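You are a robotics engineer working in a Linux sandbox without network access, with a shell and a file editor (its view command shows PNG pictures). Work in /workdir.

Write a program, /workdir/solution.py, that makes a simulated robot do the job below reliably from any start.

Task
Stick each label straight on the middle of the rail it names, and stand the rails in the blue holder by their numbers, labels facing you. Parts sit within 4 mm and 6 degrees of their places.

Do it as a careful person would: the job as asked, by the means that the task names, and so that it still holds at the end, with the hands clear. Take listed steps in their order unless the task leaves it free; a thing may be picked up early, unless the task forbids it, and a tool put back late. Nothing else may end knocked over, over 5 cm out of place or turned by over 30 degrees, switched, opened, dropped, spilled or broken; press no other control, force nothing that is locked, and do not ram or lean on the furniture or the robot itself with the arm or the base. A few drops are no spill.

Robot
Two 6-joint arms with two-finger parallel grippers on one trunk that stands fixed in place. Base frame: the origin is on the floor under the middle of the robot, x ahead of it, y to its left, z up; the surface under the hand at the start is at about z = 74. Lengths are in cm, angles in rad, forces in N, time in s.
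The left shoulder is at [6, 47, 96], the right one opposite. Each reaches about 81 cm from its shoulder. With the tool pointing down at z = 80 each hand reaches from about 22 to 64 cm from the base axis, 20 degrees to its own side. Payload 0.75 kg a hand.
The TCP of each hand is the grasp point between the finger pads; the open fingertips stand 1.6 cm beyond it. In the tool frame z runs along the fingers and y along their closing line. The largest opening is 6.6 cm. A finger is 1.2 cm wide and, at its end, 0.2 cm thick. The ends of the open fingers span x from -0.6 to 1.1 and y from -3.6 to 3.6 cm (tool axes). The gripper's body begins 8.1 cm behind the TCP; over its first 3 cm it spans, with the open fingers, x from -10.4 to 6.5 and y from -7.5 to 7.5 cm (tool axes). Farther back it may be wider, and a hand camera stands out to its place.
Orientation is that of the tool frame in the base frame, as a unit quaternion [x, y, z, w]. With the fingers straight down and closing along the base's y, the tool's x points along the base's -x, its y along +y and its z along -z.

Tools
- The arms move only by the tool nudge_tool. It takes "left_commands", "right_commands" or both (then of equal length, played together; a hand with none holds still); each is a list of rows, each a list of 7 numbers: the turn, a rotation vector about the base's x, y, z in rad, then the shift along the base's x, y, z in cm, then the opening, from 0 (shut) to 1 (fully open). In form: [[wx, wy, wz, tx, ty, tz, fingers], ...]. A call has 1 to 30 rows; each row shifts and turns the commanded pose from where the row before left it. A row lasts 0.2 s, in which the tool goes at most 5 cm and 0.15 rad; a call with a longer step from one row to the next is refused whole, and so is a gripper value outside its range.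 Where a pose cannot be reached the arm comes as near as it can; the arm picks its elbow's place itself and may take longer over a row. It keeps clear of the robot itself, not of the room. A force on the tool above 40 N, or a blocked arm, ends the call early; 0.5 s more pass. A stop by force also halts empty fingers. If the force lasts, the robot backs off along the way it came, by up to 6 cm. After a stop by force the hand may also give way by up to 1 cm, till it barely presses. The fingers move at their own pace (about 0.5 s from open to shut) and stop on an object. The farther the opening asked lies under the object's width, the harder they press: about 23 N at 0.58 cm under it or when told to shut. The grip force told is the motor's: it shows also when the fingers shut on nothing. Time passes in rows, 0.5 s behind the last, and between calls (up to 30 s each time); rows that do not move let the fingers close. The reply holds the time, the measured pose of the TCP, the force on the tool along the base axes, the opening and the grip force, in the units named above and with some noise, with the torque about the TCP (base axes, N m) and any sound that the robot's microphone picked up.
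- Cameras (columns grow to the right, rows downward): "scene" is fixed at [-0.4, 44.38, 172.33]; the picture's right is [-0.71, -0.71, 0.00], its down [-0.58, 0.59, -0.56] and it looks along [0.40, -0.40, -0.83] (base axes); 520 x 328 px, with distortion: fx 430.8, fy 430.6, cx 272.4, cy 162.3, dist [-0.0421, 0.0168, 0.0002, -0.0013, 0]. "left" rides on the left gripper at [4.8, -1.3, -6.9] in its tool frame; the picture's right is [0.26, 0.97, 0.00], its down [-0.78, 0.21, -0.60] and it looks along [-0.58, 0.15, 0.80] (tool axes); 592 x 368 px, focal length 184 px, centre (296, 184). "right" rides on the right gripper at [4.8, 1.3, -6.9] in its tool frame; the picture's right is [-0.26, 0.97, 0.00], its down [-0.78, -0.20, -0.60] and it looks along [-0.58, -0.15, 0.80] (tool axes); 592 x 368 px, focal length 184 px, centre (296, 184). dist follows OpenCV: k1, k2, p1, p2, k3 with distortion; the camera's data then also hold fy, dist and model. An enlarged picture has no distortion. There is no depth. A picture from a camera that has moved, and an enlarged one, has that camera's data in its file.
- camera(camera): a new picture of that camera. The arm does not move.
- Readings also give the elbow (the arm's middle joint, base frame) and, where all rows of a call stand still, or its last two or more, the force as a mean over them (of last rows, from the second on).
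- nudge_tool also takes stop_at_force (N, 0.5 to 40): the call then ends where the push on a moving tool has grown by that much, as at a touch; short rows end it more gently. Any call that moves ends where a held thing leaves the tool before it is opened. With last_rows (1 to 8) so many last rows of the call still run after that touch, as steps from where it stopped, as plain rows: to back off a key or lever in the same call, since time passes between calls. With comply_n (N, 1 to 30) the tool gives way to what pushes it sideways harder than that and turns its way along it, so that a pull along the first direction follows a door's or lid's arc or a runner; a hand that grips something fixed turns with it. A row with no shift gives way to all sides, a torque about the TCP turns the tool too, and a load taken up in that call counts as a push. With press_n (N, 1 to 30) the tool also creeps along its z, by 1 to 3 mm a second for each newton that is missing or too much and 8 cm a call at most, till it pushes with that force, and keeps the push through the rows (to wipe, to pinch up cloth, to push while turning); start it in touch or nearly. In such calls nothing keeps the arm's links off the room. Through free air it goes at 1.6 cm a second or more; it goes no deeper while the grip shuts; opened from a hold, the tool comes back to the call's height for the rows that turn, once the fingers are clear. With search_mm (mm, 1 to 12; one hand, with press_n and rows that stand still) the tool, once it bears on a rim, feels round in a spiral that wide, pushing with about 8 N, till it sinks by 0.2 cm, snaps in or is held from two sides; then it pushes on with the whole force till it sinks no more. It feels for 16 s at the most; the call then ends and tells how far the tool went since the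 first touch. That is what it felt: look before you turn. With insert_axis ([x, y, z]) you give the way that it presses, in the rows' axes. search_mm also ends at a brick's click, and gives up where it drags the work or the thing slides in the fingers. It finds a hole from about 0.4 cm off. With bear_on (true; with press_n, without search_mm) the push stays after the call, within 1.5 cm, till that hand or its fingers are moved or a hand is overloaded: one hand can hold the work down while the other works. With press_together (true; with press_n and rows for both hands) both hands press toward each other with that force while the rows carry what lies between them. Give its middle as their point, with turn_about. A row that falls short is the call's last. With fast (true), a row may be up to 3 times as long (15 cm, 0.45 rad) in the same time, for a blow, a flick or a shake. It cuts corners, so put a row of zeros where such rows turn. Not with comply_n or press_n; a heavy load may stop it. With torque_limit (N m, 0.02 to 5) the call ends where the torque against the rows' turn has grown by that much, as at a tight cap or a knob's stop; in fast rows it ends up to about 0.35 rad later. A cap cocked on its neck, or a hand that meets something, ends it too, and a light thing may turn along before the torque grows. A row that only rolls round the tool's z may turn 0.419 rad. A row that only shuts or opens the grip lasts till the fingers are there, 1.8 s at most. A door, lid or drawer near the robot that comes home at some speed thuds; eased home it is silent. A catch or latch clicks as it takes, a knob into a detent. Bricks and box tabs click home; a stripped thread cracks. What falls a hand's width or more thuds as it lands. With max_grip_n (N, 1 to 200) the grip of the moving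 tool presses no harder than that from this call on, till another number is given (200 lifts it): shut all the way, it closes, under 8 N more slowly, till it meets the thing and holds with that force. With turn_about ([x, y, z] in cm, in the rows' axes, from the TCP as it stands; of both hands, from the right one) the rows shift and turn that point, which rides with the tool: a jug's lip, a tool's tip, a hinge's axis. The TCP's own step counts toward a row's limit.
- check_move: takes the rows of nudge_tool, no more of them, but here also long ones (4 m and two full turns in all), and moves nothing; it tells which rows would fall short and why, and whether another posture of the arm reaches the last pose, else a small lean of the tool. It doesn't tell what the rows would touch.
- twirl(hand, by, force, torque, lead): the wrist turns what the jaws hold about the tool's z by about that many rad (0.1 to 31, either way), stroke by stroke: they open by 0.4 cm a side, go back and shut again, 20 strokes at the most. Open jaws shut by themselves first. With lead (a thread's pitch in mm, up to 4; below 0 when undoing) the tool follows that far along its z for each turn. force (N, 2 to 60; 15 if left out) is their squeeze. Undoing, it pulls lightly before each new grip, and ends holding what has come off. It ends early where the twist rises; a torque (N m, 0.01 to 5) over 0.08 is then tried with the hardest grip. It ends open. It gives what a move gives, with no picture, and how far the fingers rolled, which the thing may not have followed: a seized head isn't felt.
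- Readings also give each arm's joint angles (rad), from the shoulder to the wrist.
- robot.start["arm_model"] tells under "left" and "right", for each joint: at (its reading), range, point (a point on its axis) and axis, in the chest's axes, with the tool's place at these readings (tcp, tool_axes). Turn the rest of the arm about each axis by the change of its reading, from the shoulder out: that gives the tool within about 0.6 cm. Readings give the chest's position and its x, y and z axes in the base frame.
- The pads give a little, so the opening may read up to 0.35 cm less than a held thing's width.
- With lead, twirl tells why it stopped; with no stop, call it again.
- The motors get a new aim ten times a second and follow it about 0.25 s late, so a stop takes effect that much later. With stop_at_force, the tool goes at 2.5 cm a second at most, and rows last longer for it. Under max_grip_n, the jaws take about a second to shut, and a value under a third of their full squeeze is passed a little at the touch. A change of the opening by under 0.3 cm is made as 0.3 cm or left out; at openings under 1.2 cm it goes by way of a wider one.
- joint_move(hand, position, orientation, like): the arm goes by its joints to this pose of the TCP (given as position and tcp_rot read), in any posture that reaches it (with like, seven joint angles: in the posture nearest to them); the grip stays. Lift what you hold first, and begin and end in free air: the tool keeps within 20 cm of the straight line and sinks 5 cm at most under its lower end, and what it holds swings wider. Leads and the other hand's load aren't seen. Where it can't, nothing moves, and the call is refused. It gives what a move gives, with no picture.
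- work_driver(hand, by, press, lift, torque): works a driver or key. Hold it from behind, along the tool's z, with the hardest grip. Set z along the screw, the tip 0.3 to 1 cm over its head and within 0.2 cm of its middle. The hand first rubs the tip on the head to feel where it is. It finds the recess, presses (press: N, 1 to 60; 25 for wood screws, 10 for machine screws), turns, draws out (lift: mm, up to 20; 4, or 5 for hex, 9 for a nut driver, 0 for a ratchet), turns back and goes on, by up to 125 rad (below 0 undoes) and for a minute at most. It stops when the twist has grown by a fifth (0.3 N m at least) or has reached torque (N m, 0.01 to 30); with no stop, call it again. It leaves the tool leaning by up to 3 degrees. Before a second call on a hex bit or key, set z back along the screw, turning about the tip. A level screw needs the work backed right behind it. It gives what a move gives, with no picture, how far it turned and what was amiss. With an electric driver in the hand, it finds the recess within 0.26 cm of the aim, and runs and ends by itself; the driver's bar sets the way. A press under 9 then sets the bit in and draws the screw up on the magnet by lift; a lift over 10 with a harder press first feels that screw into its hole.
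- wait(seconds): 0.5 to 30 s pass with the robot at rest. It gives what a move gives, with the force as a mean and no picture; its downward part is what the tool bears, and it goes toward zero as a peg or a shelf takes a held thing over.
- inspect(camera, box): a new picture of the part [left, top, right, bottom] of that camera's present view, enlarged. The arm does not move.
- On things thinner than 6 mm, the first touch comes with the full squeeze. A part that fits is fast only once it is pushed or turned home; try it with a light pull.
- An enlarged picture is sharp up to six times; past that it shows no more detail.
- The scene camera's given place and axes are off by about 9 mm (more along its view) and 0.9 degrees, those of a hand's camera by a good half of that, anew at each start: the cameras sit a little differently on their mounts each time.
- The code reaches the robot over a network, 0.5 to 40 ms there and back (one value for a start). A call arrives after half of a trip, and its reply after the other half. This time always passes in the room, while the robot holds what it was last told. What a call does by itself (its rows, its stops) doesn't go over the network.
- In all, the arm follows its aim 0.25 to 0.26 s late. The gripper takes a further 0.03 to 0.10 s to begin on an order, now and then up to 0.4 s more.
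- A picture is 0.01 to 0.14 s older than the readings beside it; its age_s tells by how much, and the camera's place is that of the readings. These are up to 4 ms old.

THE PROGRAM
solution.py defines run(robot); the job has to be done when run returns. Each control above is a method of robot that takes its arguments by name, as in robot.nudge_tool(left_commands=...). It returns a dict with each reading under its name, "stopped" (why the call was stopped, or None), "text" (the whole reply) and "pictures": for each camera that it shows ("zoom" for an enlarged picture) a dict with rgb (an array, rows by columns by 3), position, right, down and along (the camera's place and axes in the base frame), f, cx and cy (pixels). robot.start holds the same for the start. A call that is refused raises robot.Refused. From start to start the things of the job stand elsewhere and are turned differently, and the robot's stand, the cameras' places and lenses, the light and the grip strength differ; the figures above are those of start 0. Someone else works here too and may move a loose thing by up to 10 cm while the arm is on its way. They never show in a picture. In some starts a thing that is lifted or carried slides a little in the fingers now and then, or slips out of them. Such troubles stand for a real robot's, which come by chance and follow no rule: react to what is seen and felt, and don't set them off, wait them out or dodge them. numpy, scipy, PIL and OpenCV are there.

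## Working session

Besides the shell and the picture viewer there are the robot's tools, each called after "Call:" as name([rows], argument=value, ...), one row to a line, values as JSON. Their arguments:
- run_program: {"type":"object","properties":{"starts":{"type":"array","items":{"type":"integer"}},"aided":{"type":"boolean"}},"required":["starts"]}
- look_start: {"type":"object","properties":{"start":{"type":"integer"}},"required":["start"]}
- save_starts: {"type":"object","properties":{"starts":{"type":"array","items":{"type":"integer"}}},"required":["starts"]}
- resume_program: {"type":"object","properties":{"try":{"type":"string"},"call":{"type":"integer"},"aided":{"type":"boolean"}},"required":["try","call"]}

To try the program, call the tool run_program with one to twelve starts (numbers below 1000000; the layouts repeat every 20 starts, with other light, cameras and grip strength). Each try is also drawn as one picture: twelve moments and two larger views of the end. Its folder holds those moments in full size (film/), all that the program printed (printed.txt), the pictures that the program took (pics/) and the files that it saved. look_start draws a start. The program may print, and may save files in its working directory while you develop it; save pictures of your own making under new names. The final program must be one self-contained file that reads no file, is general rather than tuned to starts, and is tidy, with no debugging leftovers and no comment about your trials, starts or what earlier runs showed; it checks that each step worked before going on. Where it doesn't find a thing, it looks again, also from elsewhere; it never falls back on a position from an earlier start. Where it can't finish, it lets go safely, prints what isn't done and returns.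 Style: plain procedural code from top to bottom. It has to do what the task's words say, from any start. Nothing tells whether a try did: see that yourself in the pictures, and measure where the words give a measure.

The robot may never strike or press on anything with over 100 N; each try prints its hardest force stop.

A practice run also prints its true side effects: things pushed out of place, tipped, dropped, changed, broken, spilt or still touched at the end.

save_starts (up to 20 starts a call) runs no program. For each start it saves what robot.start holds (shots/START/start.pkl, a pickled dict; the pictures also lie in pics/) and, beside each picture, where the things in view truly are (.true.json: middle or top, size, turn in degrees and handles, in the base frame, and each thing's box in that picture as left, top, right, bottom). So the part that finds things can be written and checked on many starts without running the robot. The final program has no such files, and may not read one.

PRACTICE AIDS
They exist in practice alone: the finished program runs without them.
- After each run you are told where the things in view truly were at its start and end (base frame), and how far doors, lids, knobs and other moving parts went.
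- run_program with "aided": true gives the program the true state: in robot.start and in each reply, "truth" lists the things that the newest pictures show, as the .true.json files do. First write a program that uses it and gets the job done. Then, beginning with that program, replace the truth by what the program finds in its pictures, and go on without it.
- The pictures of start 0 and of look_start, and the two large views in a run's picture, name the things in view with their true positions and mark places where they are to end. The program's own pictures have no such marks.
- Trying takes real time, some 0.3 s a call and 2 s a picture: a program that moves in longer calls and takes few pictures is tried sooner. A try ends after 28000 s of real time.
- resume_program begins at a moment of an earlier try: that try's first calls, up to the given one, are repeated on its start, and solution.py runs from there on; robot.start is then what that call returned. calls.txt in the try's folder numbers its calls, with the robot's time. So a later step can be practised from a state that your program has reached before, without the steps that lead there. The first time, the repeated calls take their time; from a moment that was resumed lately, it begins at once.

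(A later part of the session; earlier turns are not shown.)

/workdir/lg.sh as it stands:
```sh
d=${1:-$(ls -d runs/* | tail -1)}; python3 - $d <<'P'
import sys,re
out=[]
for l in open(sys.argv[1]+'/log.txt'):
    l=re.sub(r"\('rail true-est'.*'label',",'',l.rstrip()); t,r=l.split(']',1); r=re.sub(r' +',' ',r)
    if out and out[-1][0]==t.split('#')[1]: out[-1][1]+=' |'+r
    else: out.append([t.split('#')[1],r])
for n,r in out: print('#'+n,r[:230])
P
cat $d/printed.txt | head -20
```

```bash
cd /workdir && cat src/f_plan.py src/i_job.py exp_pick.py exp_job.py src/dev.py mk.sh
```

```text
# ---------------------------------------------------------------- planning

UP = shift(z=5)
ENOUGH = 0.5        # the least clearance of a planned move that the cameras guide
TIPPING = range(0, 91, 10)      # degrees by which a rail is raised
CLEAR_OF_TABLE = 7              # at this one it hangs free, still leaning back so that it can't fall on its label

FREE_END = 2.0                  # the part of a label that is bent up to pinch it

# Moves with a label.  Each row: opening, pitch in degrees, and the y and z of the fingertip on its glue side.
OVER_RAIL = [(0, 60, -4, 9), (0, 50, 0.3, 5.4), (0, 50, 0.1, 4)]
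PEELING_UP = (0, 50, -0.7, 3.4)
LAID_HEIGHT = 1.3
PINNING = [(0, 68, -1.86, 1.4), (0, 85, -1.4, 1.6), (1.25, 85, -2.02, 1.55), (2.0, 95, -1.7, 1.55),
           (3.2, 102, -1.65, 1.5), (3.2, 110, -1.63, 1.64), (3.2, 110, -1.78, 1.24)]


def laying(z):
    """The row that keeps the held label's far edge at its place while the fingertips sink to z."""
    return 0, 50, 0.022 * z ** 3 - 2.1, z


def pinning(deeper):
    """The rows that curl a laid label's end up and open the fingers over it, till the front one touches.
    The deeper the label is held, the farther the fingers draw back as they turn, so as not to push it."""
    return [(opening, pitch, y - 0.9 * max(deeper - 0.2, 0) * (np.cos(rad(50)) - np.cos(rad(pitch))), z)
            for opening, pitch, y, z in PINNING]


def at_label(T, opening, pitch, y, z):
    """The tool at a label whose frame is T, with the fingers closing across the paper."""
    return T @ shift(0, y, z) @ pointing(np.pi / 2, rad(pitch), np.pi / 2) @ shift(*((0, opening / 2, 0) - TIP))


def in_steps(rows):
    """The move from the first row through the others, in steps so small that the arm keeps to it."""
    steps = []
    for a, b in zip(rows, rows[1:]):
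        count = int(max(np.abs(np.subtract(b, a)) / (0.41, 6.1, 0.31, 0.31))) + 1
        steps += [(0.4 * round(opening / 0.4), *rest) for opening, *rest in np.linspace(a, b, count + 1)[1:]]
    return steps


def picking(pitch, bolder=0):
    """The way down behind a label's free end, under it and up till the end leans on the pad; and the pinch and
    the way off the liner.  The finger meets the end while it rises: pushed lengthwise, the label would slide."""
    c, s = np.cos(rad(pitch)), np.sin(rad(pitch))
    wide = max(0.4 * np.ceil(2 * FREE_END * np.sin(rad(pitch - 26)) / 0.4), 2.0)
    deep = min(0.56 / (c / s + 0.2), wide * c - 0.13)

    def under_end(bend, hold):
        return FREE_END * (1 - np.cos(rad(bend))) - 3 + hold * c + bolder, FREE_END * np.sin(rad(bend)) - hold * s

    way_in = [(-3.5, 4.5), (-3.45, 0.15 - deep), (max(deep * c / s - 3.2, -2.92) + bolder, -deep),
              under_end(20, 0.55), under_end(max(pitch - 40, 26), 0.6)]
    way_out = [under_end(pitch, 1.0), (-0.85, 2.6), (-0.5, 3.5), (0.3, 5), (0, 9)]
    return [(wide, pitch, *point) for point in way_in], [(0, pitch, *point) for point in way_out]


def plan_pick(name):
    """The best pitch for taking the rail's label, and by how much the arm falls short there."""
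    T, obstacles, short = place("dispenser") @ S["on liner"][name], room(), {}
    for least, pitch in product((0.1, -0.7, -1.5), (65, 60, 70, 55, 75, 50, 45, 80)):
        way_in, peeling = ([at_label(T, *row) for row in part] for part in picking(pitch))
        if (pitch not in short and passable("right", way_in, obstacles, picking(pitch)[0][0][0], least)
                and passable("right", peeling, obstacles, 0, least)):
            short[pitch] = shortfall("right", [shift(x=-0.3) @ G for G in way_in])
            if short[pitch] == 0:
                break
    say("short", short)  # DEV
    return min(short.items(), key=lambda item: item[1], default=(None, np.inf))


def can_label(name, T):
    poses = [at_label(T @ ON_FACE, *row) for row in (OVER_RAIL[1], laying(LAID_HEIGHT), PINNING[1], PINNING[-1])]
    return passable("right", poses, room([name]), 2.0, ENOUGH, step=4)


def grasp_pose(along, pitch):
    """The tool in a rail's frame, across its width and leaning toward its lower end."""
    return shift(0, along, 0.45 * abs(np.cos(rad(pitch))) - 0.55) @ pointing(-np.pi / 2, rad(pitch)) @ shift(*-TIP)


def tipped(name, T, twist, drag, angle, fallen=False):
    """A rail that is tipped up from T over its lower end, while it turns by twist and is lifted; or where it
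    would come to lie if it fell from there.  With drag, that end trails along the table toward the hand."""
    hinge = shift(0, -RAIL_LENGTH[name] / 2, -RAIL_THICKNESS / 2)
    foot = (T @ hinge @ shift(y=drag * RAIL_LENGTH[name] * (1 - np.cos(rad(angle))))
            @ about_z(twist * (angle / 90) ** (1 + drag)))
    if fallen:
        return foot @ inv(hinge)
    return shift(z=0.25 * min(angle / 20, 1) + max(angle - 50, 0) / 10) @ foot @ about_x(rad(angle)) @ inv(hinge)


def raising(name, T, twist, drag):
    return [tipped(name, T, twist, drag, angle) for angle in TIPPING]


def space_round(name, T, obstacles):
    """The room that a rail lying at T has beside and above it, and to the table's rim."""
    balls = np.vstack([rail_balls(name, T), rail_balls(name, UP @ T)])
    return min(room_around(balls, obstacles).min(), on_map("to rim", balls).min() - 1)


def over_pocket(name, height):
    """An upright rail with its lower end this high over the holder's top."""
    return shift(z=HOLDER_HEIGHT - POCKET_FLOOR + height) @ standing(name)


def way_to_holder(name, upright):
    """From upright on the table to over the pocket, coming in from the front."""
    over = over_pocket(name, 2.0)
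    return [shift(z=over[2, 3] - upright[2, 3]) @ upright, over @ shift(z=4), over]


def end_grasps(name):
    """The hands and grasps with which the rail can be put in its pocket."""
    found, obstacles = [], room([name])
    for hand, pitch in product(("right", "left"), (65, 55, 75, 85)):
        G = grasp_pose(RAIL_LENGTH[name] / 2 - 2.6, pitch)
        seated = standing(name) @ G
        if passable(hand, [over_pocket(name, 2.0) @ G, seated, seated @ shift(z=-4)], obstacles, 6.2, 0.1):
            found.append((hand, G))
    return found


def plan_standing(name, T, grasps, space):
    """Hand, grasp, twist and drag that take a rail lying at T to its pocket; None if there are none.
    As it leaves the table it leans over a place with so much space round it."""
    obstacles, total = room([name]), wrap(value("holder")[2] - yaw_of(T[:2, 0]))
    for hand, G in grasps:
        if not passable(hand, [UP @ T @ G, T @ G], obstacles, FULL_GAP, ENOUGH):
            continue
        load = rail_balls(name, inv(G))
        for drag, twist in product((0, 0.5, 1), (total, total / 2, 0)):
            if space_round(name, tipped(name, T, twist, drag, TIPPING[CLEAR_OF_TABLE], fallen=True), obstacles) < space:
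                continue
            poses = raising(name, T, twist, drag)
            if passable(hand, [R @ G for R in poses + way_to_holder(name, poses[-1])], obstacles, RAIL_WIDTH, 0.4, load, 4):
                return hand, G, twist, drag
    return None


CARRY_GRASPS = [about_z(half_turn) @ grasp_pose(along, pitch)
                for along, pitch in sorted(product((0, 2.5, -2.5, 4, -4), (90, 75, 105, 60, 120)),
                                           key=lambda g: g[0] ** 2 + abs(g[1] - 90) / 3) for half_turn in (0, np.pi)]


def lifting(name, T, hand, G, obstacles, least):
    """Poses in which a hand lifts a rail from T, drawing it out first if need be; None if it can't."""
    if not passable(hand, [UP @ T @ G, T @ G], obstacles, FULL_GAP, least, step=5):
        return None
    least = min(0.2, room_around(rail_balls(name, T), obstacles).min() - 0.15)
    for out in (0, 2.5, -2.5, 5, -5, 10, -10):
        poses = [UP @ T] if out == 0 else [T @ shift(z=0.6), T @ shift(0, out, 0.6), UP @ T @ shift(y=out)]
        if passable(hand, [R @ G for R in [T] + poses], obstacles, RAIL_WIDTH, least, rail_balls(name, inv(G))):
            return poses
    return None


def ways_to_lift(name, T):
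    """All the hands and grasps that lift a rail from T, the roomy ones first."""
    obstacles, found = room([name]), {}
    for least, k, hand in product((0.85, 0.2), range(len(CARRY_GRASPS)), HANDS):
        if (hand, k) not in found and not (hand == "right" and S["label in hand"]):
            if poses := lifting(name, T, hand, CARRY_GRASPS[k], obstacles, least):
                found[hand, k] = poses
    return [(hand, CARRY_GRASPS[k], poses) for (hand, k), poses in found.items()]


def free_places(name):
    """Places on the table with room round the rail, the roomy ones before the holder first."""
    obstacles, found, handy = room([name]), [], place("holder") @ shift(y=-15)
    for x, y, yaw in product(range(22, 60, 2), range(-54, 40, 3), rad(range(0, 180, 15))):
        T = shift(x, y, value("table")[0] + RAIL_THICKNESS / 2) @ about_z(yaw)
        space = space_round(name, T, obstacles)
        if space > 1.2:
            found.append((norm(T[:2, 3] - handy[:2, 3]) / 7 - min(space, 3.5), T))
    return [T @ about_z(half_turn) for _, T in sorted(found, key=lambda f: f[0]) for half_turn in (0, np.pi)]


def directions(name, T):
    """The frames that a rail at T may be given: a bare rail has no top end yet."""
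    return [T] if name in S["on rail"] else [T, T @ about_z(np.pi)]


def plan_carry(name, suits, tries=None):
    """Hand, grasp, lift and goal of the next carry that brings a rail to a place that suits, of which
    only so many are tried; None if there is none."""
    obstacles, places, goals = room([name]), free_places(name), []
    ways = ways_to_lift(name, place(name))
    nudge = shift(0.6, 0.6) @ about_z(0.05)

    def way_to(goal, ways):
        return next(((hand, G, poses, T) for hand, G, poses in ways for T in directions(name, goal)
                     if passable(hand, [UP @ T @ G, T @ G], obstacles, FULL_GAP, 0.85, step=5)), None)

    for T in places[:tries] if ways else ():
        if all(suits(T @ N) for N in (np.eye(4), nudge, inv(nudge))):
            goals.append(T)
            if plan := way_to(T, ways):
                return plan
            if len(goals) == 25:
                break
    halfway = (plan for T in places if (plan := way_to(T, ways)))
    for plan in islice(halfway, 0, 600 if goals else 0, 7):
        onward = ways_to_lift(name, plan[3])
        if any(way_to(goal, onward) for goal in goals):
            return plan
    return None


# ---------------------------------------------------------------- the job

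def advance(name):
    """Take the next step with a rail: carry it to a place that suits, label it, or stand it."""
    if S["where"].get(name) in HANDS:
        return put_back(S["where"][name], name)
    for thing in (name, "holder"):
        if thing not in S["where"] or thing in S["lost"]:
            search(thing, ["right", "left"])
            return S["lost"].discard(thing)
    grasps = end_grasps(name)

    def stands_freely(T):
        return plan_standing(name, T, grasps, 0.3)

    def stands(T):
        return plan_standing(name, T, grasps, -np.inf)

    def labels(T):
        return can_label(name, T)

    def suits_both(T):
        return labels(T) and stands_freely(T)

    needs = [(stands_freely, None), (stands, None)] if name in S["on rail"] else [(suits_both, 800), (labels, None)]
    for suits, tries in needs:
        T = next((T for T in directions(name, place(name)) if not leans(name) and suits(T)), None)
        if T is None:
            if plan := plan_carry(name, suits, tries):
                say("carry", name, plan[0], plan[3][:2, 3].round(0))  # DEV
                return carry(name, *plan)
        elif name in S["on rail"]:
            say("raise", name, suits(T)[0], np.round(suits(T)[2:], 1))  # DEV
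            return stand(name, *suits(T))
        else:
            value(name)[2] = yaw_of(T[:2, 0])
            if S["label in hand"] != name:
                pick_label(name)
            stick_label(name)
            return press_label(name)
    raise DeadEnd(f"no way to handle the {name} rail where it lies")


def recover():
    """After a setback: note a rail that has left the working hand, and get that hand up and free."""
    hand = S["working"]
    for name in held_by(hand):
        set_grip(hand, 0)
        if grips(hand, name):
            return
    empty = not (hand == "right" and S["label in hand"])
    if empty and gap(hand) > 1:
        set_grip(hand, min(gap(hand) + 1, FULL_GAP))
    path = line(hand, [tool_pose(hand), shift(z=3) @ tool_pose(hand)])
    if path:
        follow(hand, path)
    if empty:
        set_grip(hand, FULL_GAP)


def work():
    """Do the rails one by one, the short ones first, so that no finger works beside a taller one."""
    setbacks = dict.fromkeys(RAIL_LENGTH, 0)
    for _ in range(80):
        todo = [name for name in RAIL_LENGTH if S["where"].get(name) != "holder" or name in S["lost"]]
        todo = held_by(S["working"]) or [name for name in todo if S["label in hand"] in (name, None)]
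        name = min(todo, key=lambda n: setbacks[n] // 3, default=None)
        if name is None or setbacks[name] >= 12:
            return
        try:
            advance(name)
        except (Trouble, S["robot"].Refused) as trouble:
            if DEV.get("m", 0) > 10: return  # DEV
            say("SETBACK", trouble); mishap(name)  # DEV
            setbacks[name] += 3 if isinstance(trouble, DeadEnd) else 1
            recover()


def finish():
    """Set down what a hand may still hold, and take both hands out of the way."""
    for hand in sorted(HANDS, key=lambda h: h != S["working"]):
        if held_by(hand):
            play(hand, [[0, 0, 0, 0, 0, -1, 0]] * 30, stop_at_force=15)
            set_grip(hand, FULL_GAP)
            grips(hand, held_by(hand)[0])
            recover()
        park(hand)


def run(robot):
    begin(robot)
    for steps in ((survey, study_labels, work), (finish,)):
        try:
            for step in steps:
                step()
        except (Trouble, robot.Refused) as trouble:
            print("Stopped:", trouble)
    for name in RAIL_LENGTH:
        if name not in S["on rail"]:
            print(f"Not done: the {name} rail has no label.")
        elif name not in S["true"]:
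            print(f"Not done: the label was not seen true on the middle of the {name} rail.")
        if S["where"].get(name) != "holder" or name in S["lost"]:
            print(f"Not done: the {name} rail is not in the holder.")
def dispose(T,pitch):
    lead_label(T,[(0,pitch,0,7),(0,pitch,-0.5,4.5),(0,pitch,-1.9,2.5),(0,max(pitch,70),-2,1.3),PINNING[1]]); set_grip('right',1.25); lead_label(T,PINNING[-2:])
    S['label in hand']=None
    press(with_opening("right", [[0, 0, 0, *(tool_pose("right")[:3, 1] * -1.6), 0]], 6.4))
    slide("right", shift(z=5) @ tool_pose("right"), within=None)
def test(robot):
    begin(robot); survey(); study_labels()
    for k,name in enumerate(RAIL_LENGTH):
        for rep in range(3):
            x=S['on liner'][name][0,3]
            try: pick_label(name)
            except Trouble as e: say('SETBACK',e); recover(); continue
            if k<3:
                try: dispose(place('dispenser')@shift(x,4.5),np.degrees(np.arcsin(-tool_pose('right')[2,2])))
                except Trouble as e: say('SETBACK dispose',e); return
            break
def run(robot):
    try: test(robot)
    except Exception:
        import traceback; t=traceback.format_exc(); open('crash.txt','w').write(t); say('SETBACK CRASH',t.strip().split('\n')[-1])
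    dump()
job=run
def run(robot):
    try: job(robot)
    except Exception:
        import traceback; t=traceback.format_exc(); open('crash.txt','w').write(t); say('SETBACK CRASH',t.strip().split('\n')[-1]); dump(); raise SystemError('crash') from None
    dump()


# ---- development helpers
import pickle
np.set_printoptions(precision=3,suppress=True,linewidth=170)
VIEWS={}; NOTES=[]; DEV=dict(n=0,tag='',save=True)
def log_view(v):
    DEV['n']+=1; v['name']=n=f"{DEV['n']:03d}{DEV['tag']}"; v['x']=S['x'].copy(); v['index']=dict(S['index']); VIEWS[n]=v
    if DEV['n']>30:
        for k in list(VIEWS)[:-3]: VIEWS[k].pop('light',0); VIEWS[k].pop('kinds',0)
def note(v,model,fit,names,ok):
    what=[n for n in names if n not in HANDS and 'camera' not in n and n!='table'] or ['fingers']
    NOTES.append(f"{v.get('name')} {'+'.join(what)} {'ok' if ok else 'NO'} {fit['count']} {fit['share']:.2f}")
    v.setdefault('marks',[]).append((pixels(v,apply(fit['pose'],model[:,:3])),fit['good'],fit['seen'],ok))
def drawn(v):
    im=v['rgb'][...,::-1].copy()
    for uv,good,seen,ok in v.get('marks',[]):
        for j,u in enumerate(uv):
            col=((0,255,0) if ok else (0,255,255)) if good[j] else (0,0,255) if seen[j] else (255,0,0)
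            if np.abs(u).max()<3000: cv2.circle(im,tuple(int(x) for x in u*16),10,col,-1,cv2.LINE_AA,4)
    return im
def proj(pic,P):
    d=np.atleast_2d(P)-pic['position']; z=d@pic['along']
    return np.stack([pic['f']*(d@pic['right'])/z+pic['cx'],pic['f']*(d@pic['down'])/z+pic['cy']],-1)
def zoom_scene(n,P,half=28):
    u,v=proj(DEV.get('scene') or S['robot'].start['pictures']['scene'],P)[0]; r=S['robot'].inspect(camera='scene',box=[int(b) for b in [max(0,u-half*1.58),max(0,v-half),min(520,u+half*1.58),min(328,v+half)]])
    cv2.imwrite(n+'.png',r['pictures']['zoom']['rgb'][...,::-1]); return r
def truth(name,r=None):
    for t in (r or S['robot'].wait(seconds=.5)).get('truth',[]):
        if t['name']==name: return t
def dump():
    pickle.dump({k:v for k,v in S.items() if k not in('robot','views')},open('state.pkl','wb'))
    pickle.dump({n:{k:a for k,a in v.items() if k not in('light','kinds','marks')} for n,v in VIEWS.items()},open('views.pkl','wb'))
    for n,v in VIEWS.items(): cv2.imwrite(n+'.jpg',drawn(v),[cv2.IMWRITE_JPEG_QUALITY,92])
    open('notes.txt','w').write('\n'.join(NOTES)+'\n')
def say(*a): print(f"[{S['reading']['time']:.0f}s #{DEV['n']}]",*a,file=open('log.txt','a'))
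def show(n,h='right'):
    r=S['reading']; say(n,tool_pose(h)[:3,3].round(2),r[h+'_ft_force'],'gap',r[h+'_finger_gap'],r[h+'_grip_force'],r['stopped'] or '',{k:v for k,v in r.items() if 'sound' in k or 'short' in k or 'heard' in k} or '')
def tell(name):
    t=truth(name); say('  truth',name,t and (t['centre'],t['yaw'],t['tilt'],t['foot_top_z']))
def both(n,h='right'):
    if not DEV.get('zoom'): return
    r=S['robot'].inspect(camera=h,box=[196,90,376,202]); k=DEV['z']=DEV.get('z',0)+1
    cv2.imwrite(f'z{k:02d}.png',r['pictures']['zoom']['rgb'][...,::-1]); zoom_scene(f'z{k:02d}s',apply(tool_pose(h),TIP),20); say('zoom',k,n)
def label_truth(name):
    r=S['robot'].wait(seconds=.5); t=truth(name+' rail label',r); b=truth(name+' rail',r)
    if t and b:
        B=shift(*b['centre'])@about_z(rad(b['yaw'])); say('   TRUE label on rail',apply(inv(B),t['centre']).round(2),t['yaw']-b['yaw'],t['tilt'],t['foot_top_z'],'rail',b['centre'],b['yaw'])
def restore(robot,path):
    S.clear(); S.update(pickle.load(open(f'/workdir/runs/{path}/state.pkl','rb'))); S['robot']=robot; S['reading']=robot.wait(seconds=.5)
    DEV['scene']=robot.camera(camera='scene')['pictures']['scene']
def rail_error(name):
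    r=S['robot'].wait(seconds=.5); b=truth(name+' rail',r); t=truth(name+' rail label',r)
    if not (b and t): return ''
    B=inv(place(name)); return 'rail true-est',apply(B,b['centre'])[:2].round(2).tolist(),b['centre'][:2],'label',(apply(B,t['centre'])-apply(B,b['centre'])).round(2).tolist()
def mishap(name):
    say('  reading',S['reading']['stopped'],[S['reading'][h+'_finger_gap'] for h in HANDS])
    DEV['m']=DEV.get('m',0)+1; r=S['robot'].inspect(camera='scene',box=[100,60,480,300]); cv2.imwrite(f"m{DEV['m']}.png",r['pictures']['zoom']['rgb'][...,::-1]); say('  truth',truth(name+' rail',r) and [truth(name+' rail',r)[k] for k in('centre','yaw','tilt')])
def depth_truth(name):
    t=truth(name+' rail label')
    if t: say('depth',(3-(apply(inv(tool_pose('right')),t['centre'])-TIP)[2]).round(2),(apply(inv(tool_pose('right')),t['centre'])-TIP)[:2].round(2))
def restore_at(robot,path,k,table,labelled):
    restore(robot,path); v=pickle.load(open(f'/workdir/runs/{path}/views.pkl','rb'))[f'{k:03d}']; S['x'][:len(v['x'])]=v['x']
    for n in table: S['where'][n]='table'
    S['on rail']={n:ON_FACE for n in labelled}; S['lost']=set(); S['working']='right'
    for h in HANDS: S['grip'][h]=gap(h)/FULL_GAP; S['lead'][h]=np.zeros(6)
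def end_truth(name,T):
    t=[a for a in S['reading'].get('truth',[]) if a['name']==name+' rail label']; tip=apply(inv(T)@tool_pose('right'),TIP-(0,gap('right')/2,0))
    say('rise',tip[1:].round(2))
    if t: t=t[0]; say('lifted',t['tilt'],(t['foot_top_z'][1]-81.55-tip[2]).round(2),apply(inv(T),t['centre'])[1].round(1))
def trace():
    if 'trace' not in DEV: return
    tr=DEV['trace']; name,T=tr[:2]; t=[a for a in S['reading'].get('truth',[]) if a['name']==name+' rail label']
    tip=apply(inv(T)@tool_pose('right'),TIP-(0,gap('right')/2,0))
    if len(tr)==2: tr.append(t and apply(inv(T),t[0]['centre'])[1])
    tr.append(f"{100*(tip[1]+3):.0f},{100*tip[2]:.0f}"+(f"|{10*(apply(inv(T),t[0]['centre'])[1]-tr[2]):.0f},{10*(t[0]['foot_top_z'][1]-81.6):.0f},{t[0]['tilt']:.0f}" if t else ''))
def stop_note(hand):
    import traceback
    say('STOP',S['reading']['stopped'][11:85].replace('the force on the tool passed its limit at ',''),tool_pose(hand)[:3,3].round(1),gap(hand),'<'.join(f.name for f in traceback.extract_stack()[-3:-9:-1]))
cd /workdir; cat src/[a-z]_*.py src/dev.py exp.py > solution.py; python3 -m py_compile solution.py
```

```bash
cd /workdir && cat src/d_room.py src/e_survey.py src/g_rails.py
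```

```text
# ---------------------------------------------------------------- keeping clear

# balls (x, y, z, radius) that fill a shut finger, the hand and a label held by its end
FINGER_BALLS = np.array([(0.05, 0.1, 1.4, 0.2), (0.7, 0.1, 1.4, 0.2), (-0.2, 0.3, 0.5, 0.3), (0.8, 0.35, 0.5, 0.35),
                         (-0.4, 0.5, -0.6, 0.45), (0.8, 0.6, -0.6, 0.55), (-0.7, 0.8, -2, 0.7), (0.9, 1, -2, 0.9),
                         (-1, 1.3, -4, 1.2), (1.5, 1.4, -4, 1.4), (-1.3, 1.6, -6.3, 1.6), (1.3, 1.6, -6.3, 1.6)])
HAND_BALLS = np.array([(x, y, -9.4, 1.7) for x in (-1, 1.2) for y in (-6.2, -3.7, -1.2, 1.2, 3.7, 6.2)]
                      + [(5.4, -1.3, -7.7, 1.6), (5.4, 1.3, -7.7, 1.6), (-8.6, 0, -11.9, 2.9), (-4.8, 0, -13, 2.4),
                         (0, 0, -12.5, 3.2), (0, 0, -16, 3.6), (0, 0, -20, 3.8)])
LABEL_BALLS = np.array([(x, 0, z, 0.6) for x in (-1.2, 0.4, 2) for z in (2.6, 4.4, 6.2)])
CLUTTER_TOP = 101.0
WRIST_BEND = 0.25       # the wrist is kept this far from straight, where the robot can't steer it
EASY_RANGE = np.array([[-2.97, -1.73, 0.6, -2.97, WRIST_BEND, -2.97], [2.97, 1.15, 2.86, 2.97, 2.14, 2.97]])


def map_table(views):
    """From several pictures: how far each cell is from the table's rim, and from unknown things on it."""
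    plans = np.array([from_above(view, 0, ()) for view in views])
    green = cv2.morphologyEx(np.uint8((plans == KINDS.index("table")).any(0)), cv2.MORPH_OPEN, np.ones((5, 5)))
    _, parts, sizes, _ = cv2.connectedComponentsWithStats(green)
    top = np.zeros_like(green)
    cv2.fillConvexPoly(top, cv2.convexHull(cv2.findNonZero(np.uint8(parts == 1 + sizes[1:, 4].argmax()))), 1)
    clutter = top * (1 - green) * (plans != KINDS.index("unseen")).any(0)
    clutter = cv2.morphologyEx(clutter, cv2.MORPH_OPEN, np.ones((9, 9)))
    S["to rim"], S["to clutter"] = (cv2.distanceTransform(m, cv2.DIST_L2, 5) * CELL for m in (top, 1 - clutter))


def on_map(name, points):
    cells = np.clip(np.rint((points[:, :2] - GRID[0, 0]) / CELL).astype(int), 0, np.array(GRID.shape[1::-1]) - 1)
    return S[name][cells[:, 1], cells[:, 0]]


def rail_balls(name, T):
    end = RAIL_LENGTH[name] / 2 - 0.7
    middles = apply(T, [(x, y, 0) for x in (-2.05, 0, 2.05) for y in np.linspace(-end, end, int(end) + 2)])
    return np.c_[middles, np.full(len(middles), 0.9)]


def room(but=()):
    """The boxes to keep clear of, stacked for room_around."""
    frames, halves = zip(*boxes(but))
    return inv(np.array(frames)), np.array(halves)


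def room_around(balls, obstacles):
    """How near the balls come to each of the boxes, and to the unknown things."""
    frames, halves = obstacles
    points = balls[:, :3]
    out = np.abs(points @ frames[:, :3, :3].transpose(0, 2, 1) + frames[:, None, :3, 3]) - halves[:, None]
    to_boxes = norm(np.maximum(out, 0), axis=2) + np.minimum(out.max(2), 0)
    to_clutter = np.maximum(on_map("to clutter", points), points[:, 2] - CLUTTER_TOP)
    return (np.vstack([to_boxes, to_clutter]) - balls[:, 3]).min(1)


def clearance(hand, q, obstacles, opening, load=None):
    """How near the arm, and the balls that it carries, come to each obstacle, to the arm itself and to the
    table, which the fingers' ends may touch."""
    q = q + joint_errors(hand, q)
    T, shoulder = forward(hand, q), SHOULDER[hand]
    finger = FINGER_BALLS + (0, opening / 2, 0, 0)
    tool = np.vstack([finger, finger * (1, -1, 1, 1), HAND_BALLS] + ([] if load is None else [load]))
    tool[:, :3] = apply(T, tool[:, :3])
    elbow = apply(shift(*shoulder) @ about_z(q[0]) @ about_y(q[1] + ELBOW_BEND), (0, 0, UPPER_ARM))
    forearm = np.c_[np.linspace(elbow, apply(T, (0, 0, -HAND)), 6), np.full(6, 3.6)]
    trunk = np.vstack([np.c_[np.linspace(shoulder, elbow, 7)[:6], [4.5, 4, 3.5, 3, 3, 3]], (*shoulder[:2], 87, 7)])
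    to_self = norm(tool[:, None, :3] - trunk[:, :3], axis=2) - tool[:, 3:] - trunk[:, 3]
    body = tool[2 * len(finger):2 * len(finger) + len(HAND_BALLS)]
    lowest = min((body[:, 2] - body[:, 3]).min(), (tool[:, 2] - tool[:, 3]).min() + 1)
    return np.r_[room_around(np.vstack([tool, forearm]), obstacles), to_self.min(), lowest - value("table")[0]]


def reach(hand, T):
    """Joint readings for a pose at which the arm works well; None if there are none."""
    q = joints_for(hand, T)
    return q if q is not None and (q > EASY_RANGE[0]).all() and (q < EASY_RANGE[1]).all() else None


def passable(hand, poses, obstacles, opening, least, load=None, step=2.5):
    """Whether the arm can go straight through the poses with more than the least clearance."""
    if any(reach(hand, T) is None for T in poses):
        return False
    path = line(hand, [poses[0], *poses], step)
    return bool(path) and all(q[4] > WRIST_BEND and clearance(hand, q, obstacles, opening, load).min() > least
                              for q in path)


def held_by(hand):
    return [name for name, where in S["where"].items() if where == hand]


def route(hand, goal, margin):
    """A joint path to a pose that keeps clear of everything, rising over things where needed."""
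    held = held_by(hand)
    load = rail_balls(held[0], in_hand()) if held else LABEL_BALLS if S["label in hand"] and hand == "right" else None
    obstacles, opening = room(held), max(gap(hand), S["grip"][hand] * FULL_GAP)
    start, end = joints(hand), joints_for(hand, goal)
    if end is None:
        return None
    ends = [(forward(hand, q), clearance(hand, q, obstacles, opening, load)) for q in (start, end)]

    low = np.minimum(EASY_RANGE[0], np.minimum(start, end) - 0.05)
    high = np.maximum(EASY_RANGE[1], np.maximum(start, end) + 0.05)

    def clear(path):
        for q in path:
            T = forward(hand, q)
            needed = np.minimum(*[near - 0.3 + 0.1 * norm(T[:3, 3] - E[:3, 3]) for E, near in ends]).clip(max=margin)
            if (q < low).any() or (q > high).any() or (clearance(hand, q, obstacles, opening, load) < needed).any():
                return False
        return True

    def by_joints(*stops):
        return [q for a, b in zip(stops, stops[1:])
                for q in np.linspace(a, b, int(np.abs((b - a) * (50, 50, 40, 20, 25, 12)).max() / 2.5) + 2)[1:]]

    here = tool_pose(hand)
    rises = sorted(((a, b) for a in (0, 4, 8, 14, 20) for b in (0, 4, 8, 14, 20)), key=sum)
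    for a, b in rises if held else ():
        path = line(hand, [here, shift(z=a) @ here, shift(z=b) @ goal, goal], 2.5)
        if path and clear(path):
            return path
    for a, b in rises:
        up, down = line(hand, [here, shift(z=a) @ here]), line(hand, [shift(z=b) @ goal] * 2 + [goal])
        if up and down and clear(path := up + by_joints(up[-1], down[0]) + down):
            return path
    chance = np.random.default_rng(0)
    for _ in range(300):
        stops = [q + chance.normal((0, -0.3, -0.1, 0, 0.2, 0), (0.2, 0.2, 0.2, 0.3, 0.3, 0.3)) for q in (start, end)]
        stops = np.clip(stops, *EASY_RANGE)
        if clear(stops) and clear(path := by_joints(start, *stops, end)):
            return path
    return None


def travel(hand, goal, within=0.4, margin=2.0):
    path = route(hand, goal, margin)
    if path is None:
        raise Trouble(f"the {hand} arm finds no free way")
    if not follow(hand, path, 2.6 if held_by(hand) else 4.5):
        raise Trouble(f"the {hand} arm was stopped on its way")
    settle(hand, path[-1], within)


# ---------------------------------------------------------------- looking round

# TCP (y toward the arm's own side), heading toward the middle, pitch and roll in degrees
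LOOKOUTS = [((32, 15, 106), 20, 92, 0), ((36, 10, 104), 0, 92, -90), ((38, 33, 104), 0, 88, -90),
            ((40, 25, 104), 15, 75, 0), ((32, 47, 106), 0, 92, 0)]
MORE_LOOKOUTS = [((40, 55, 104), 0, 80, -90), ((34, 8, 100), 60, 85, 0), ((34, 25, 100), 0, 108, 0),
                 ((42, 40, 105), 10, 68, 0), ((42, 10, 104), 25, 72, 0), ((34, 30, 100), 30, 95, 90)]
FINGER_BOX = (148, 92, 444, 276)
THINGS = ("holder", "dispenser", *RAIL_LENGTH)
PRINT = np.array([(x, y, 0) for y in np.arange(1.0, 2.9, 0.1) for x in np.arange(-1.85, 1.9, 0.1)])
NUMERALS = {1: [[(0.15, 0.72), (0.52, 0.92), (0.52, 0.08)], [(0.12, 0.08), (0.92, 0.08)]],
            2: [[(0.14, 0.72), (0.27, 0.9), (0.7, 0.9), (0.84, 0.7), (0.66, 0.48), (0.14, 0.08), (0.9, 0.08)]],
            3: [[(0.14, 0.75), (0.3, 0.92), (0.7, 0.92), (0.83, 0.72), (0.6, 0.53), (0.38, 0.53), (0.7, 0.5),
                 (0.86, 0.28), (0.7, 0.08), (0.28, 0.08), (0.1, 0.25)]],
            4: [[(0.7, 0.02), (0.7, 0.93), (0.1, 0.29), (0.98, 0.29)]]}


def lookout(hand, where, heading, pitch, roll):
    side = 1 if hand == "left" else -1
    return shift(where[0], side * where[1], where[2]) @ pointing(-side * rad(heading), rad(pitch), -side * rad(roll))


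def park(hand):
    travel(hand, lookout(hand, *LOOKOUTS[-1]), 1.5)


def take_turn(hand):
    """The arms work one at a time: the other one waits over its own side."""
    if S["working"] not in (hand, None):
        park(S["working"])
    S["working"] = hand


def survey():
    """Find everything, and learn on the way how the arms and cameras really sit."""
    for hand in HANDS:
        park(hand)
    views = []
    for hand in ("right", "left"):
        take_turn(hand)
        close_ups = []
        for k, stand in enumerate(LOOKOUTS):
            travel(hand, lookout(hand, *stand), 1.5)
            set_grip(hand, (FULL_GAP, 3.5)[k % 2])
            close_ups.append(look(hand, FINGER_BOX))
            set_grip(hand, FULL_GAP)
            views.append(look(hand))
        measure_fingers(hand, close_ups)
    for view in views:
        view["hidden"] = finger_mask(view)
        view["shows"] = [name for name in THINGS if discover(view, name)]
    for hand, stand in product(("right", "left"), MORE_LOOKOUTS):
        if len(S["where"]) < len(THINGS):
            take_turn(hand)
            travel(hand, lookout(hand, *stand), 1.5)
            views.append(look(hand))
            views[-1]["shows"] = [name for name in THINGS if discover(views[-1], name)]
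    missing = [name for name in THINGS if name not in S["where"]]
    if "holder" in missing or "dispenser" in missing:
        raise Trouble("can't find the " + " or the ".join(missing))
    for view, name in product(views, list(S["where"])):       # by now, parts of things can be told apart too
        if name not in view["shows"]:
            refine(view, name)
    map_table(views)


def viewpoints(hand, point, distance):
    """Free poses from which the camera looks down at a point, the best first."""
    radial, obstacles = yaw_of(point - SHOULDER[hand]), room()
    load = LABEL_BALLS if S["label in hand"] and hand == "right" else None
    for pitch in (95, 80, 65):
        for heading, roll in ((0, 0), (0, 90), (0, -90), (45, 0), (-45, 0), (45, 90), (-45, -90)):
            T = shift(*point) @ pointing(radial + rad(heading), rad(pitch), rad(roll)) @ shift(z=-distance)
            if passable(hand, [T], obstacles, FULL_GAP, 3, load):
                yield T


def search(name, hands):
    """Look for a thing that isn't where it was: from over its last place, then from all the lookouts."""
    last = place(name)[:3, 3] if name in S["index"] else np.array([35.0, 0, 75])
    stands = [(hand, T) for hand in hands for T in list(viewpoints(hand, last, 24))[:2]]
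    stands += [(hand, lookout(hand, *stand)) for hand in hands for stand in LOOKOUTS + MORE_LOOKOUTS]
    for hand, T in stands:
        take_turn(hand)
        travel(hand, T, 1.5)
        view = look(hand)
        if discover(view, name):
            for other in [other for other, where in S["where"].items() if where == "table" and other != name]:
                find(view, other)
            return
        if name in S["on rail"] and is_standing(view, name):
            S["where"][name] = "holder"
            return
    raise DeadEnd(f"can't find the {name}")


def sight(view, name):
    """Measure a thing afresh, which may have shifted a little; True if the picture fixes its place well."""
    hand, i = view["hand"], S["index"][name]
    S["P"][i, i] += np.diag(np.square((0.5, 0.5, 0.04, *np.multiply((0.2, 0.02, 0.02), leans(name)))))
    if not find(view, name):
        return False
    _, H = sensitivity(lambda x: inv(camera_pose(view, x)) @ place(name, x), [hand, hand + " camera", name], S["x"])
    return np.diag(H @ S["P"] @ H.T)[:2].max() < 0.15 ** 2


def best_match(cost):
    """The one-to-one pairing of rows with columns that costs least."""
    return min(permutations(range(len(cost))), key=lambda p: sum(row[k] for row, k in zip(cost, p)))


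def label_patch(view, T, area):
    """The tones in a part of the label that lies at T."""
    x, y = np.meshgrid(np.linspace(*area[:2], 24), np.linspace(*area[2:], 32))
    return tones(sample(view["light"], pixels(view, apply(inv(camera_pose(view)) @ T, np.dstack([x, y, 0 * x])))))


def shades(view, points):
    """The lightness at points given in the camera's axes, and which of them are in sight."""
    uv = pixels(view, points)
    return sample(np.log(view["light"].mean(2)), uv), sample(view["hidden"], uv, 1) == 0


def copy_print(view, T):
    """The print on the upper part of the label that lies at T."""
    spread = np.diag(np.square((0.2, 0.2, 0.02, 0.005, 0.005, 0.01)))
    seen = fit_edges(view, LABEL_MODEL, inv(camera_pose(view)) @ T, spread, (3, 2, 2), view["hidden"])["pose"]
    return shades(view, apply(seen, [PRINT]))[0][0]


def match_print(view, name, T, tilts=(0,)):
    """Find the upper end of a label that lies near T, and may rise behind that end.  Returns its
    x, y, turn and tilt from there, or None if it isn't seen."""
    end, across, back = inv(camera_pose(view)) @ T @ shift(y=3), PRINT[:, 0], PRINT[:, 1] - 3
    guesses = np.array(list(product(np.arange(-1, 1.1, 0.2), np.arange(-1.6, 1.7, 0.2), (-0.08, 0, 0.08), tilts)))
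    steps = np.array(list(product((0, -1, 1), repeat=4))) * (0.1, 0.1, 0.04, 0.08 * (len(tilts) > 1))
    for k in range(14):
        x, y, yaw, tilt = guesses.T[..., None]
        c, s, along = np.cos(yaw), np.sin(yaw), back * np.cos(tilt)
        got, seen = shades(view, apply(end, np.dstack([x + c * across - s * along, y + s * across + c * along,
                                                       -back * np.sin(tilt)])))
        share = seen.mean(1, keepdims=True) + 1e-6
        a, b = ((v - (v * seen).mean(1, keepdims=True) / share) * seen for v in (got, S["print"][name]))
        likeness = (a * b).sum(1) / np.maximum(norm(a, axis=1), 0.25 * norm(b, axis=1) + 1e-6) / (norm(b, axis=1) + 1e-6)
        likeness *= np.minimum(share[:, 0] / 0.35, 1)
        best = guesses[likeness.argmax()]
        guesses = np.maximum(best + steps * 0.8 ** k, (-9, -9, -9, 0))
    say("match", name, best[:2].round(2), np.degrees(best[2:]).round(1), likeness.max().round(2))  # DEV
    return best if likeness.max() > 0.75 else None


def read_labels(views):
    """Which rail each label names, by its swatch, and which number it bears."""
    numerals = []
    for strokes in NUMERALS.values():
        canvas = np.zeros((32, 24), np.uint8)
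        cv2.polylines(canvas, [np.int32(np.multiply(s, (24, 32))) for s in strokes], False, 255, 4)
        numerals.append(cv2.GaussianBlur(np.float32(canvas), (0, 0), 1.5).ravel())
    colour_cost, number_cost, prints = np.zeros((4, 4)), np.zeros((4, 4)), []
    for k in range(4):
        T = place("dispenser") @ label_slot(k)
        clear = [view for view in views if (kinds_at(view, apply(
            inv(camera_pose(view)) @ T, [rectangle(-2, 2, 1, 3)])) != KINDS.index("unseen")).all()]
        if not clear:
            return False
        prints.append(np.mean([copy_print(view, T) for view in clear], axis=0))
        for view in clear:
            paper = np.median(label_patch(view, T, (-1.9, -1.7, -2.5, 2.5)), axis=(0, 1))
            swatch = np.median(label_patch(view, T, (0.3, 1.4, 1.4, 2.4)), axis=(0, 1)) - paper
            colour_cost[k] += [norm((swatch + COLOURS["white"][0] - COLOURS[name][0]) * (1, 2, 2))
                               for name in RAIL_LENGTH]
            ink = -label_patch(view, T, (-1.62, -0.3, 1.1, 2.78))[..., 0].ravel()
            number_cost[k] -= np.corrcoef(ink, numerals)[0, 1:]
    names = [list(RAIL_LENGTH)[k] for k in best_match(colour_cost)]
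    S["on liner"], S["print"] = {name: label_slot(k) for k, name in enumerate(names)}, dict(zip(names, prints))
    S["number"] = {name: k + 1 for name, k in zip(names, best_match(number_cost))}
    say(colour_cost.round(1).tolist(), number_cost.round(1).tolist(), S["number"])  # DEV
    return True


def study_labels():
    """Look closely at the labels from several sides, which also trues up the right arm."""
    take_turn("right")
    views = []
    for heading, pitch, roll, distance in ((0, 95, 0, 14), (35, 70, 0, 14), (-35, 75, 90, 14), (10, 75, 90, 9),
                                           (-35, 75, 0, 14), (0, 85, 0, 20), (0, 85, -90, 18), (0, 70, 0, 20)):
        T = place("dispenser") @ pointing(rad(90 + heading), rad(pitch), rad(roll)) @ shift(-2, 0, -distance)
        if passable("right", [T], room(), FULL_GAP, 2):
            travel("right", T, 1.0)
            before, view = place("dispenser"), look("right")
            if not find(view, "dispenser"):
                search("dispenser", ["right"])
            views = views + [view] if norm(difference(before, place("dispenser"))[:2]) < 1.5 else []
            if len(views) >= 3 and read_labels(views):
                return
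    if not read_labels(views):
        raise Trouble("can't read the labels")


# ---------------------------------------------------------------- handling the rails

def check_place(hand, name, planned):
    """Measure a thing that the hand is about to work on; it has to be where the plan has it."""
    here = tool_pose(hand)
    seen = sight(look(hand), name)
    if not seen:
        slide(hand, shift(z=3) @ here, within=None)
        search(name, [hand] + [other for other in HANDS if other != hand])
    off = difference(planned, place(name))
    say("check", name, off[[0, 1, 5]].round(2), seen)  # DEV
    if S["where"][name] != "table" or norm(off[:2]) > 1.5 or norm(off[3:]) > 0.12:
        raise Trouble(f"the {name} is not where it was")
    if not seen:
        take_turn(hand)
        travel(hand, here, 0.15)


def grips(hand, name):
    """Whether the rail is between the fingers; if not, it has to be looked for."""
    if abs(gap(hand) - RAIL_WIDTH) < 0.35:
        return True
    if S["where"][name] == hand:
        set_place(name, pose(name))
        S["fallen"].add(name)
    S["lost"].add(name)
    return False


def check_grip(hand, name):
    if not grips(hand, name):
        raise Trouble(f"the {name} rail is not in the fingers")


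def mask_held(view, name):
    cover(view, view["hidden"], apply(inv(mount(view["hand"])) @ in_hand(), corners(shape(name)[0][1])), 2)
    return view


def sight_held(hand, name, box=None):
    """Measure how the rail lies in the hand; returns the picture, or None if it doesn't show that."""
    for part in (box, None):
        check_grip(hand, name)
        view = look(hand, part)
        for scale, share in ((1, 0.86), (4, 0.75), (1, 0.6)):
            add_unknown("slip", value("slip") * (0, 1, 1, 1, 0, 0),
                        (0.05, 0.25 * scale, 0.15 * scale, 0.04 * scale, 0.01, 0.01))
            if measure(view, in_sight(view, name, pose(name), model_of(name)),
                       lambda x: inv(mount(hand, x)) @ in_hand(x), ["slip", hand + " camera"], view["hidden"],
                       least=(40, share)):
                say("slip", value("slip").round(2))  # DEV
                return view
        say("held rail not measured")  # DEV
        set_grip(hand, 0)
    check_grip(hand, name)
    return None


def check_held(hand, name, box=None):
    view = sight_held(hand, name, box)
    if view is None:
        raise Trouble(f"can't see how the {name} rail lies in the hand")
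    return view


def haul(hand, name, poses):
    """Take the held rail through poses."""
    if not slide(hand, *[T @ inv(in_hand()) for T in poses], step=2.0, within=None):
        raise Trouble(f"the {hand} arm was stopped with the {name} rail")


def take(hand, name, G):
    """Grip a lying rail across its width."""
    planned = place(name)
    take_turn(hand)
    set_grip(hand, FULL_GAP)
    travel(hand, UP @ planned @ G)
    check_place(hand, name, planned)
    slide(hand, shift(z=2.4) @ place(name) @ G, within=0.15)
    check_place(hand, name, place(name))
    if not creep(hand, place(name) @ G):
        raise Trouble(f"the fingers met something at the {name} rail")
    set_grip(hand, 0)
    show("shut", hand)  # DEV
    check_grip(hand, name)
    S["where"][name], S["grasp"], S["way"] = hand, G, [place(name)]
    add_unknown("slip", np.zeros(6), np.zeros(6))


def put_down(hand, name, T):
    """Lay the held rail at T, from over it, and let go."""
    sight_held(hand, name)
    slide(hand, shift(z=1.2) @ T @ inv(in_hand()), within=0.25)
    slide(hand, shift(z=0.05) @ T @ inv(in_hand()), step=1.0, within=None)
    check_grip(hand, name)
    set_place(name, pose(name))
    set_grip(hand, FULL_GAP)
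    S["fallen"].discard(name)
    slide(hand, UP @ tool_pose(hand), within=None)
    check_place(hand, name, place(name))


def put_back(hand, name):
    """Take a held rail back the way it came and let go of it."""
    check_grip(hand, name)
    nearest = 1 + np.argmin([norm(difference(pose(name), T) * (1, 1, 1, 15, 15, 15)) for T in S["way"][1:]])
    travel(hand, S["way"][nearest] @ inv(in_hand()))
    haul(hand, name, S["way"][nearest:0:-1])
    put_down(hand, name, S["way"][0])


def carry(name, hand, G, lift, goal):
    planned = place(name)
    take(hand, name, G)
    S["way"] += [place(name) @ inv(planned) @ T for T in lift]
    haul(hand, name, S["way"][1:])
    check_held(hand, name)
    travel(hand, UP @ goal @ G)
    put_down(hand, name, goal)


def sight_over_holder(hand, name):
    """Measure the held rail and the holder; False if the holder doesn't show."""
    view = check_held(hand, name, FINGER_BOX)
    seen = refine(mask_held(view, name), "holder") or refine(mask_held(look(hand), name), "holder")
    say("end", apply(inv(over_pocket(name, 0) @ shift(y=-RAIL_LENGTH[name] / 2)) @ pose(name), (0, -RAIL_LENGTH[name] / 2, 0)).round(2), S["reading"][hand + "_ft_force"])  # DEV
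    return seen


def insert(hand, name):
    """Line the rail up over its pocket and lower it; where it catches on the rim, lift it and try
    again a little aside."""
    for x, z in ((0, 0), (0, 0), (0, 1), (0, -1), (1, 0), (-1, 0), (1, 1), (-1, -1), (1, -1), (-1, 1)):
        aside, seen = shift(0.45 * x, 0, 0.4 * z), False
        for height in (1.2, 0.7):
            slide(hand, over_pocket(name, height) @ aside @ inv(in_hand()), step=1.0, within=0.12 * height)
            seen |= sight_over_holder(hand, name)
        if not seen:
            S["lost"].add("holder")
            raise Trouble(f"the holder is not under the {name} rail")
        for height in (0.45, 0.2, -0.05):
            slide(hand, over_pocket(name, height) @ aside @ inv(in_hand()), within=None)
        for depth in (0.9, 2.4, HOLDER_HEIGHT - POCKET_FLOOR):
            slide(hand, over_pocket(name, -depth) @ aside @ inv(in_hand()), step=1.0, within=None)
            sight_over_holder(hand, name)
            if over_pocket(name, 0)[2, 3] - pose(name)[2, 3] < 0.7 * depth - 0.15:
                break
        else:
            return
    raise Trouble(f"the {name} rail won't go into its pocket")


def stand(name, hand, G, twist, drag):
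    """Take a rail by its top end, raise it and lower it into its pocket."""
    take(hand, name, G)
    poses = raising(name, place(name), twist, drag)
    S["way"] = poses + way_to_holder(name, poses[-1])
    haul(hand, name, S["way"][1:CLEAR_OF_TABLE + 1])
    check_held(hand, name, FINGER_BOX)
    haul(hand, name, S["way"][CLEAR_OF_TABLE + 1:])
    sight_over_holder(hand, name)
    insert(hand, name)
    set_grip(hand, 6.3)
    S["where"][name] = "holder"
    slide(hand, tool_pose(hand) @ shift(z=-4), within=None)
    if not is_standing(look(hand), name):
        S["lost"].add(name)
        raise Trouble(f"the {name} rail doesn't stand in its pocket")
```

```bash
cd /workdir && cat ed.py sp.py sm4.py lg2.sh && ls runs | tail -40 | tr '\n' ' '
```

```text
def sub(f,a,b):
    f='/workdir/src/'+f+'.py'; s=open(f).read(); assert s.count(a)==1,(f,a,s.count(a)); open(f,'w').write(s.replace(a,b))
def cut(f,a,b,new):
    f='/workdir/src/'+f+'.py'; s=open(f).read(); i=s.index(a); j=s.index(b,i) if b else len(s); open(f,'w').write(s[:i]+new+s[j:])
import sys,re,glob
full=len(sys.argv)>2
for d in sorted(glob.glob(f'runs/{sys.argv[1]}*')):
    out=[]
    for l in open(d+'/log.txt'):
        r=l.split(']',1)[1].strip(); v=[float(x) for x in re.findall(r'-?\d+\.?\d*',r)]
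        if r.startswith('pick'): s=r[5:7]+r[-2:]; tr=['']; n=0
        if r.startswith('trace'): tr=r.split()[1:]
        if r.startswith('lifted'): n+=1
        if r.startswith('depth'):
            bad=not 0<v[0]<1.5
            out.append(f"{s} {' '.join(tr) if bad or full else tr[-1]}{' up'*(n>1)} d{v[0]:.1f}"+('\n     ' if bad or full else ' ;'))
        if r.startswith('SETBACK') and 'stayed' not in r: out.append(r[8:40]+' ;')
    print(d[14:],*out)
import sys,re,glob
full='-f' in sys.argv
for pat in sys.argv[1:]:
  for d in sorted(glob.glob(f'runs/{pat}*')):
    try: L=open(d+'/log.txt').read().split('\n')
    except: continue
    stage=None; out=[d[5:8]+'_'+d[14:], 'ND%d'%open(d+'/printed.txt').read().count('Not done')]; pins=[]
    for l in L:
        if not l.startswith('['): continue
        t,r=l.split(']',1); r=r.strip(); k=t.split('#')[1]; v=[float(x) for x in re.findall(r'-?\d+\.?\d*',r)]
        if r.startswith('pick'): out+=['\n  #'+k,r[5:8]+r[-2:]]; stage='pick'; n=0
        if r.startswith('carry'): out.append('c'+r.split()[2][0].upper())
        if r.startswith('raise'): out.append('*'+r.split()[2][0]+'%g'%v[-1])
        if r.startswith('trace') and '|' in r and int(r.split(',')[-1])>15: out.append('loose')
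        if r.startswith('depth'): out.append(f'd{v[0]:.1f}')
        if r.startswith('match'):
            m=v; n+=1
            if stage=='go': pins.append(f'{100*m[1]:.0f}'+('?' if m[4]<.75 else ''))
        if r.startswith('steer'): pins.append('steer')
        if r.startswith('peel'): out+=(pins if stage=='go' else [])+['peel']; stage='lay'; n=1
        if r.startswith('aim'): stage='go'; out.append(f'a{v[1]:.1f}'); pins=[f'|{100*m[1]:.0f}']; pin=True
        if r.startswith('dab') and stage=='go' and pin: pins.append('F'); pin=False
        if r.startswith('LABEL'): out+=(pins if full or max(map(abs,v))>.27 or 'steer' in pins else [])+['=>%g,%g,%g'%tuple(v)]; stage=None
        if r.startswith('SETBACK'):
            s='<'+r[8:].replace('the ','')[:40]+'>'
            if s!=out[-1]: out+=['#'+k,s]
        if r.startswith('held rail not'): out.append('unmeasured')
    print(*out)
bash lg.sh runs/$1 | awk -F'[# ]' -v a=$2 -v b=$3 '/^#/ && ($2>=a && $2<=b)' | sed 's/| dab [-0-9. ]*//g; s/match //' | cut -c1-${4:-150}
072_start120 072_start124 072_start126 072_start127 072_start128 072_start131 072_start140 072_start145 073_start120 073_start121 073_start126 073_start127 073_start129 073_start131 074_start126 075_start126 076_start126 077_start126 078_start126 078_start127 078_start131 078_start145 078_start161 078_start162 078_start163 078_start164 078_start165 078_start166 078_start167 078_start168 079_start161 080_start161 081_start161 082_start161 082_start171 083_start161 084_start161 084_start171 085_start161 086_start161 
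```

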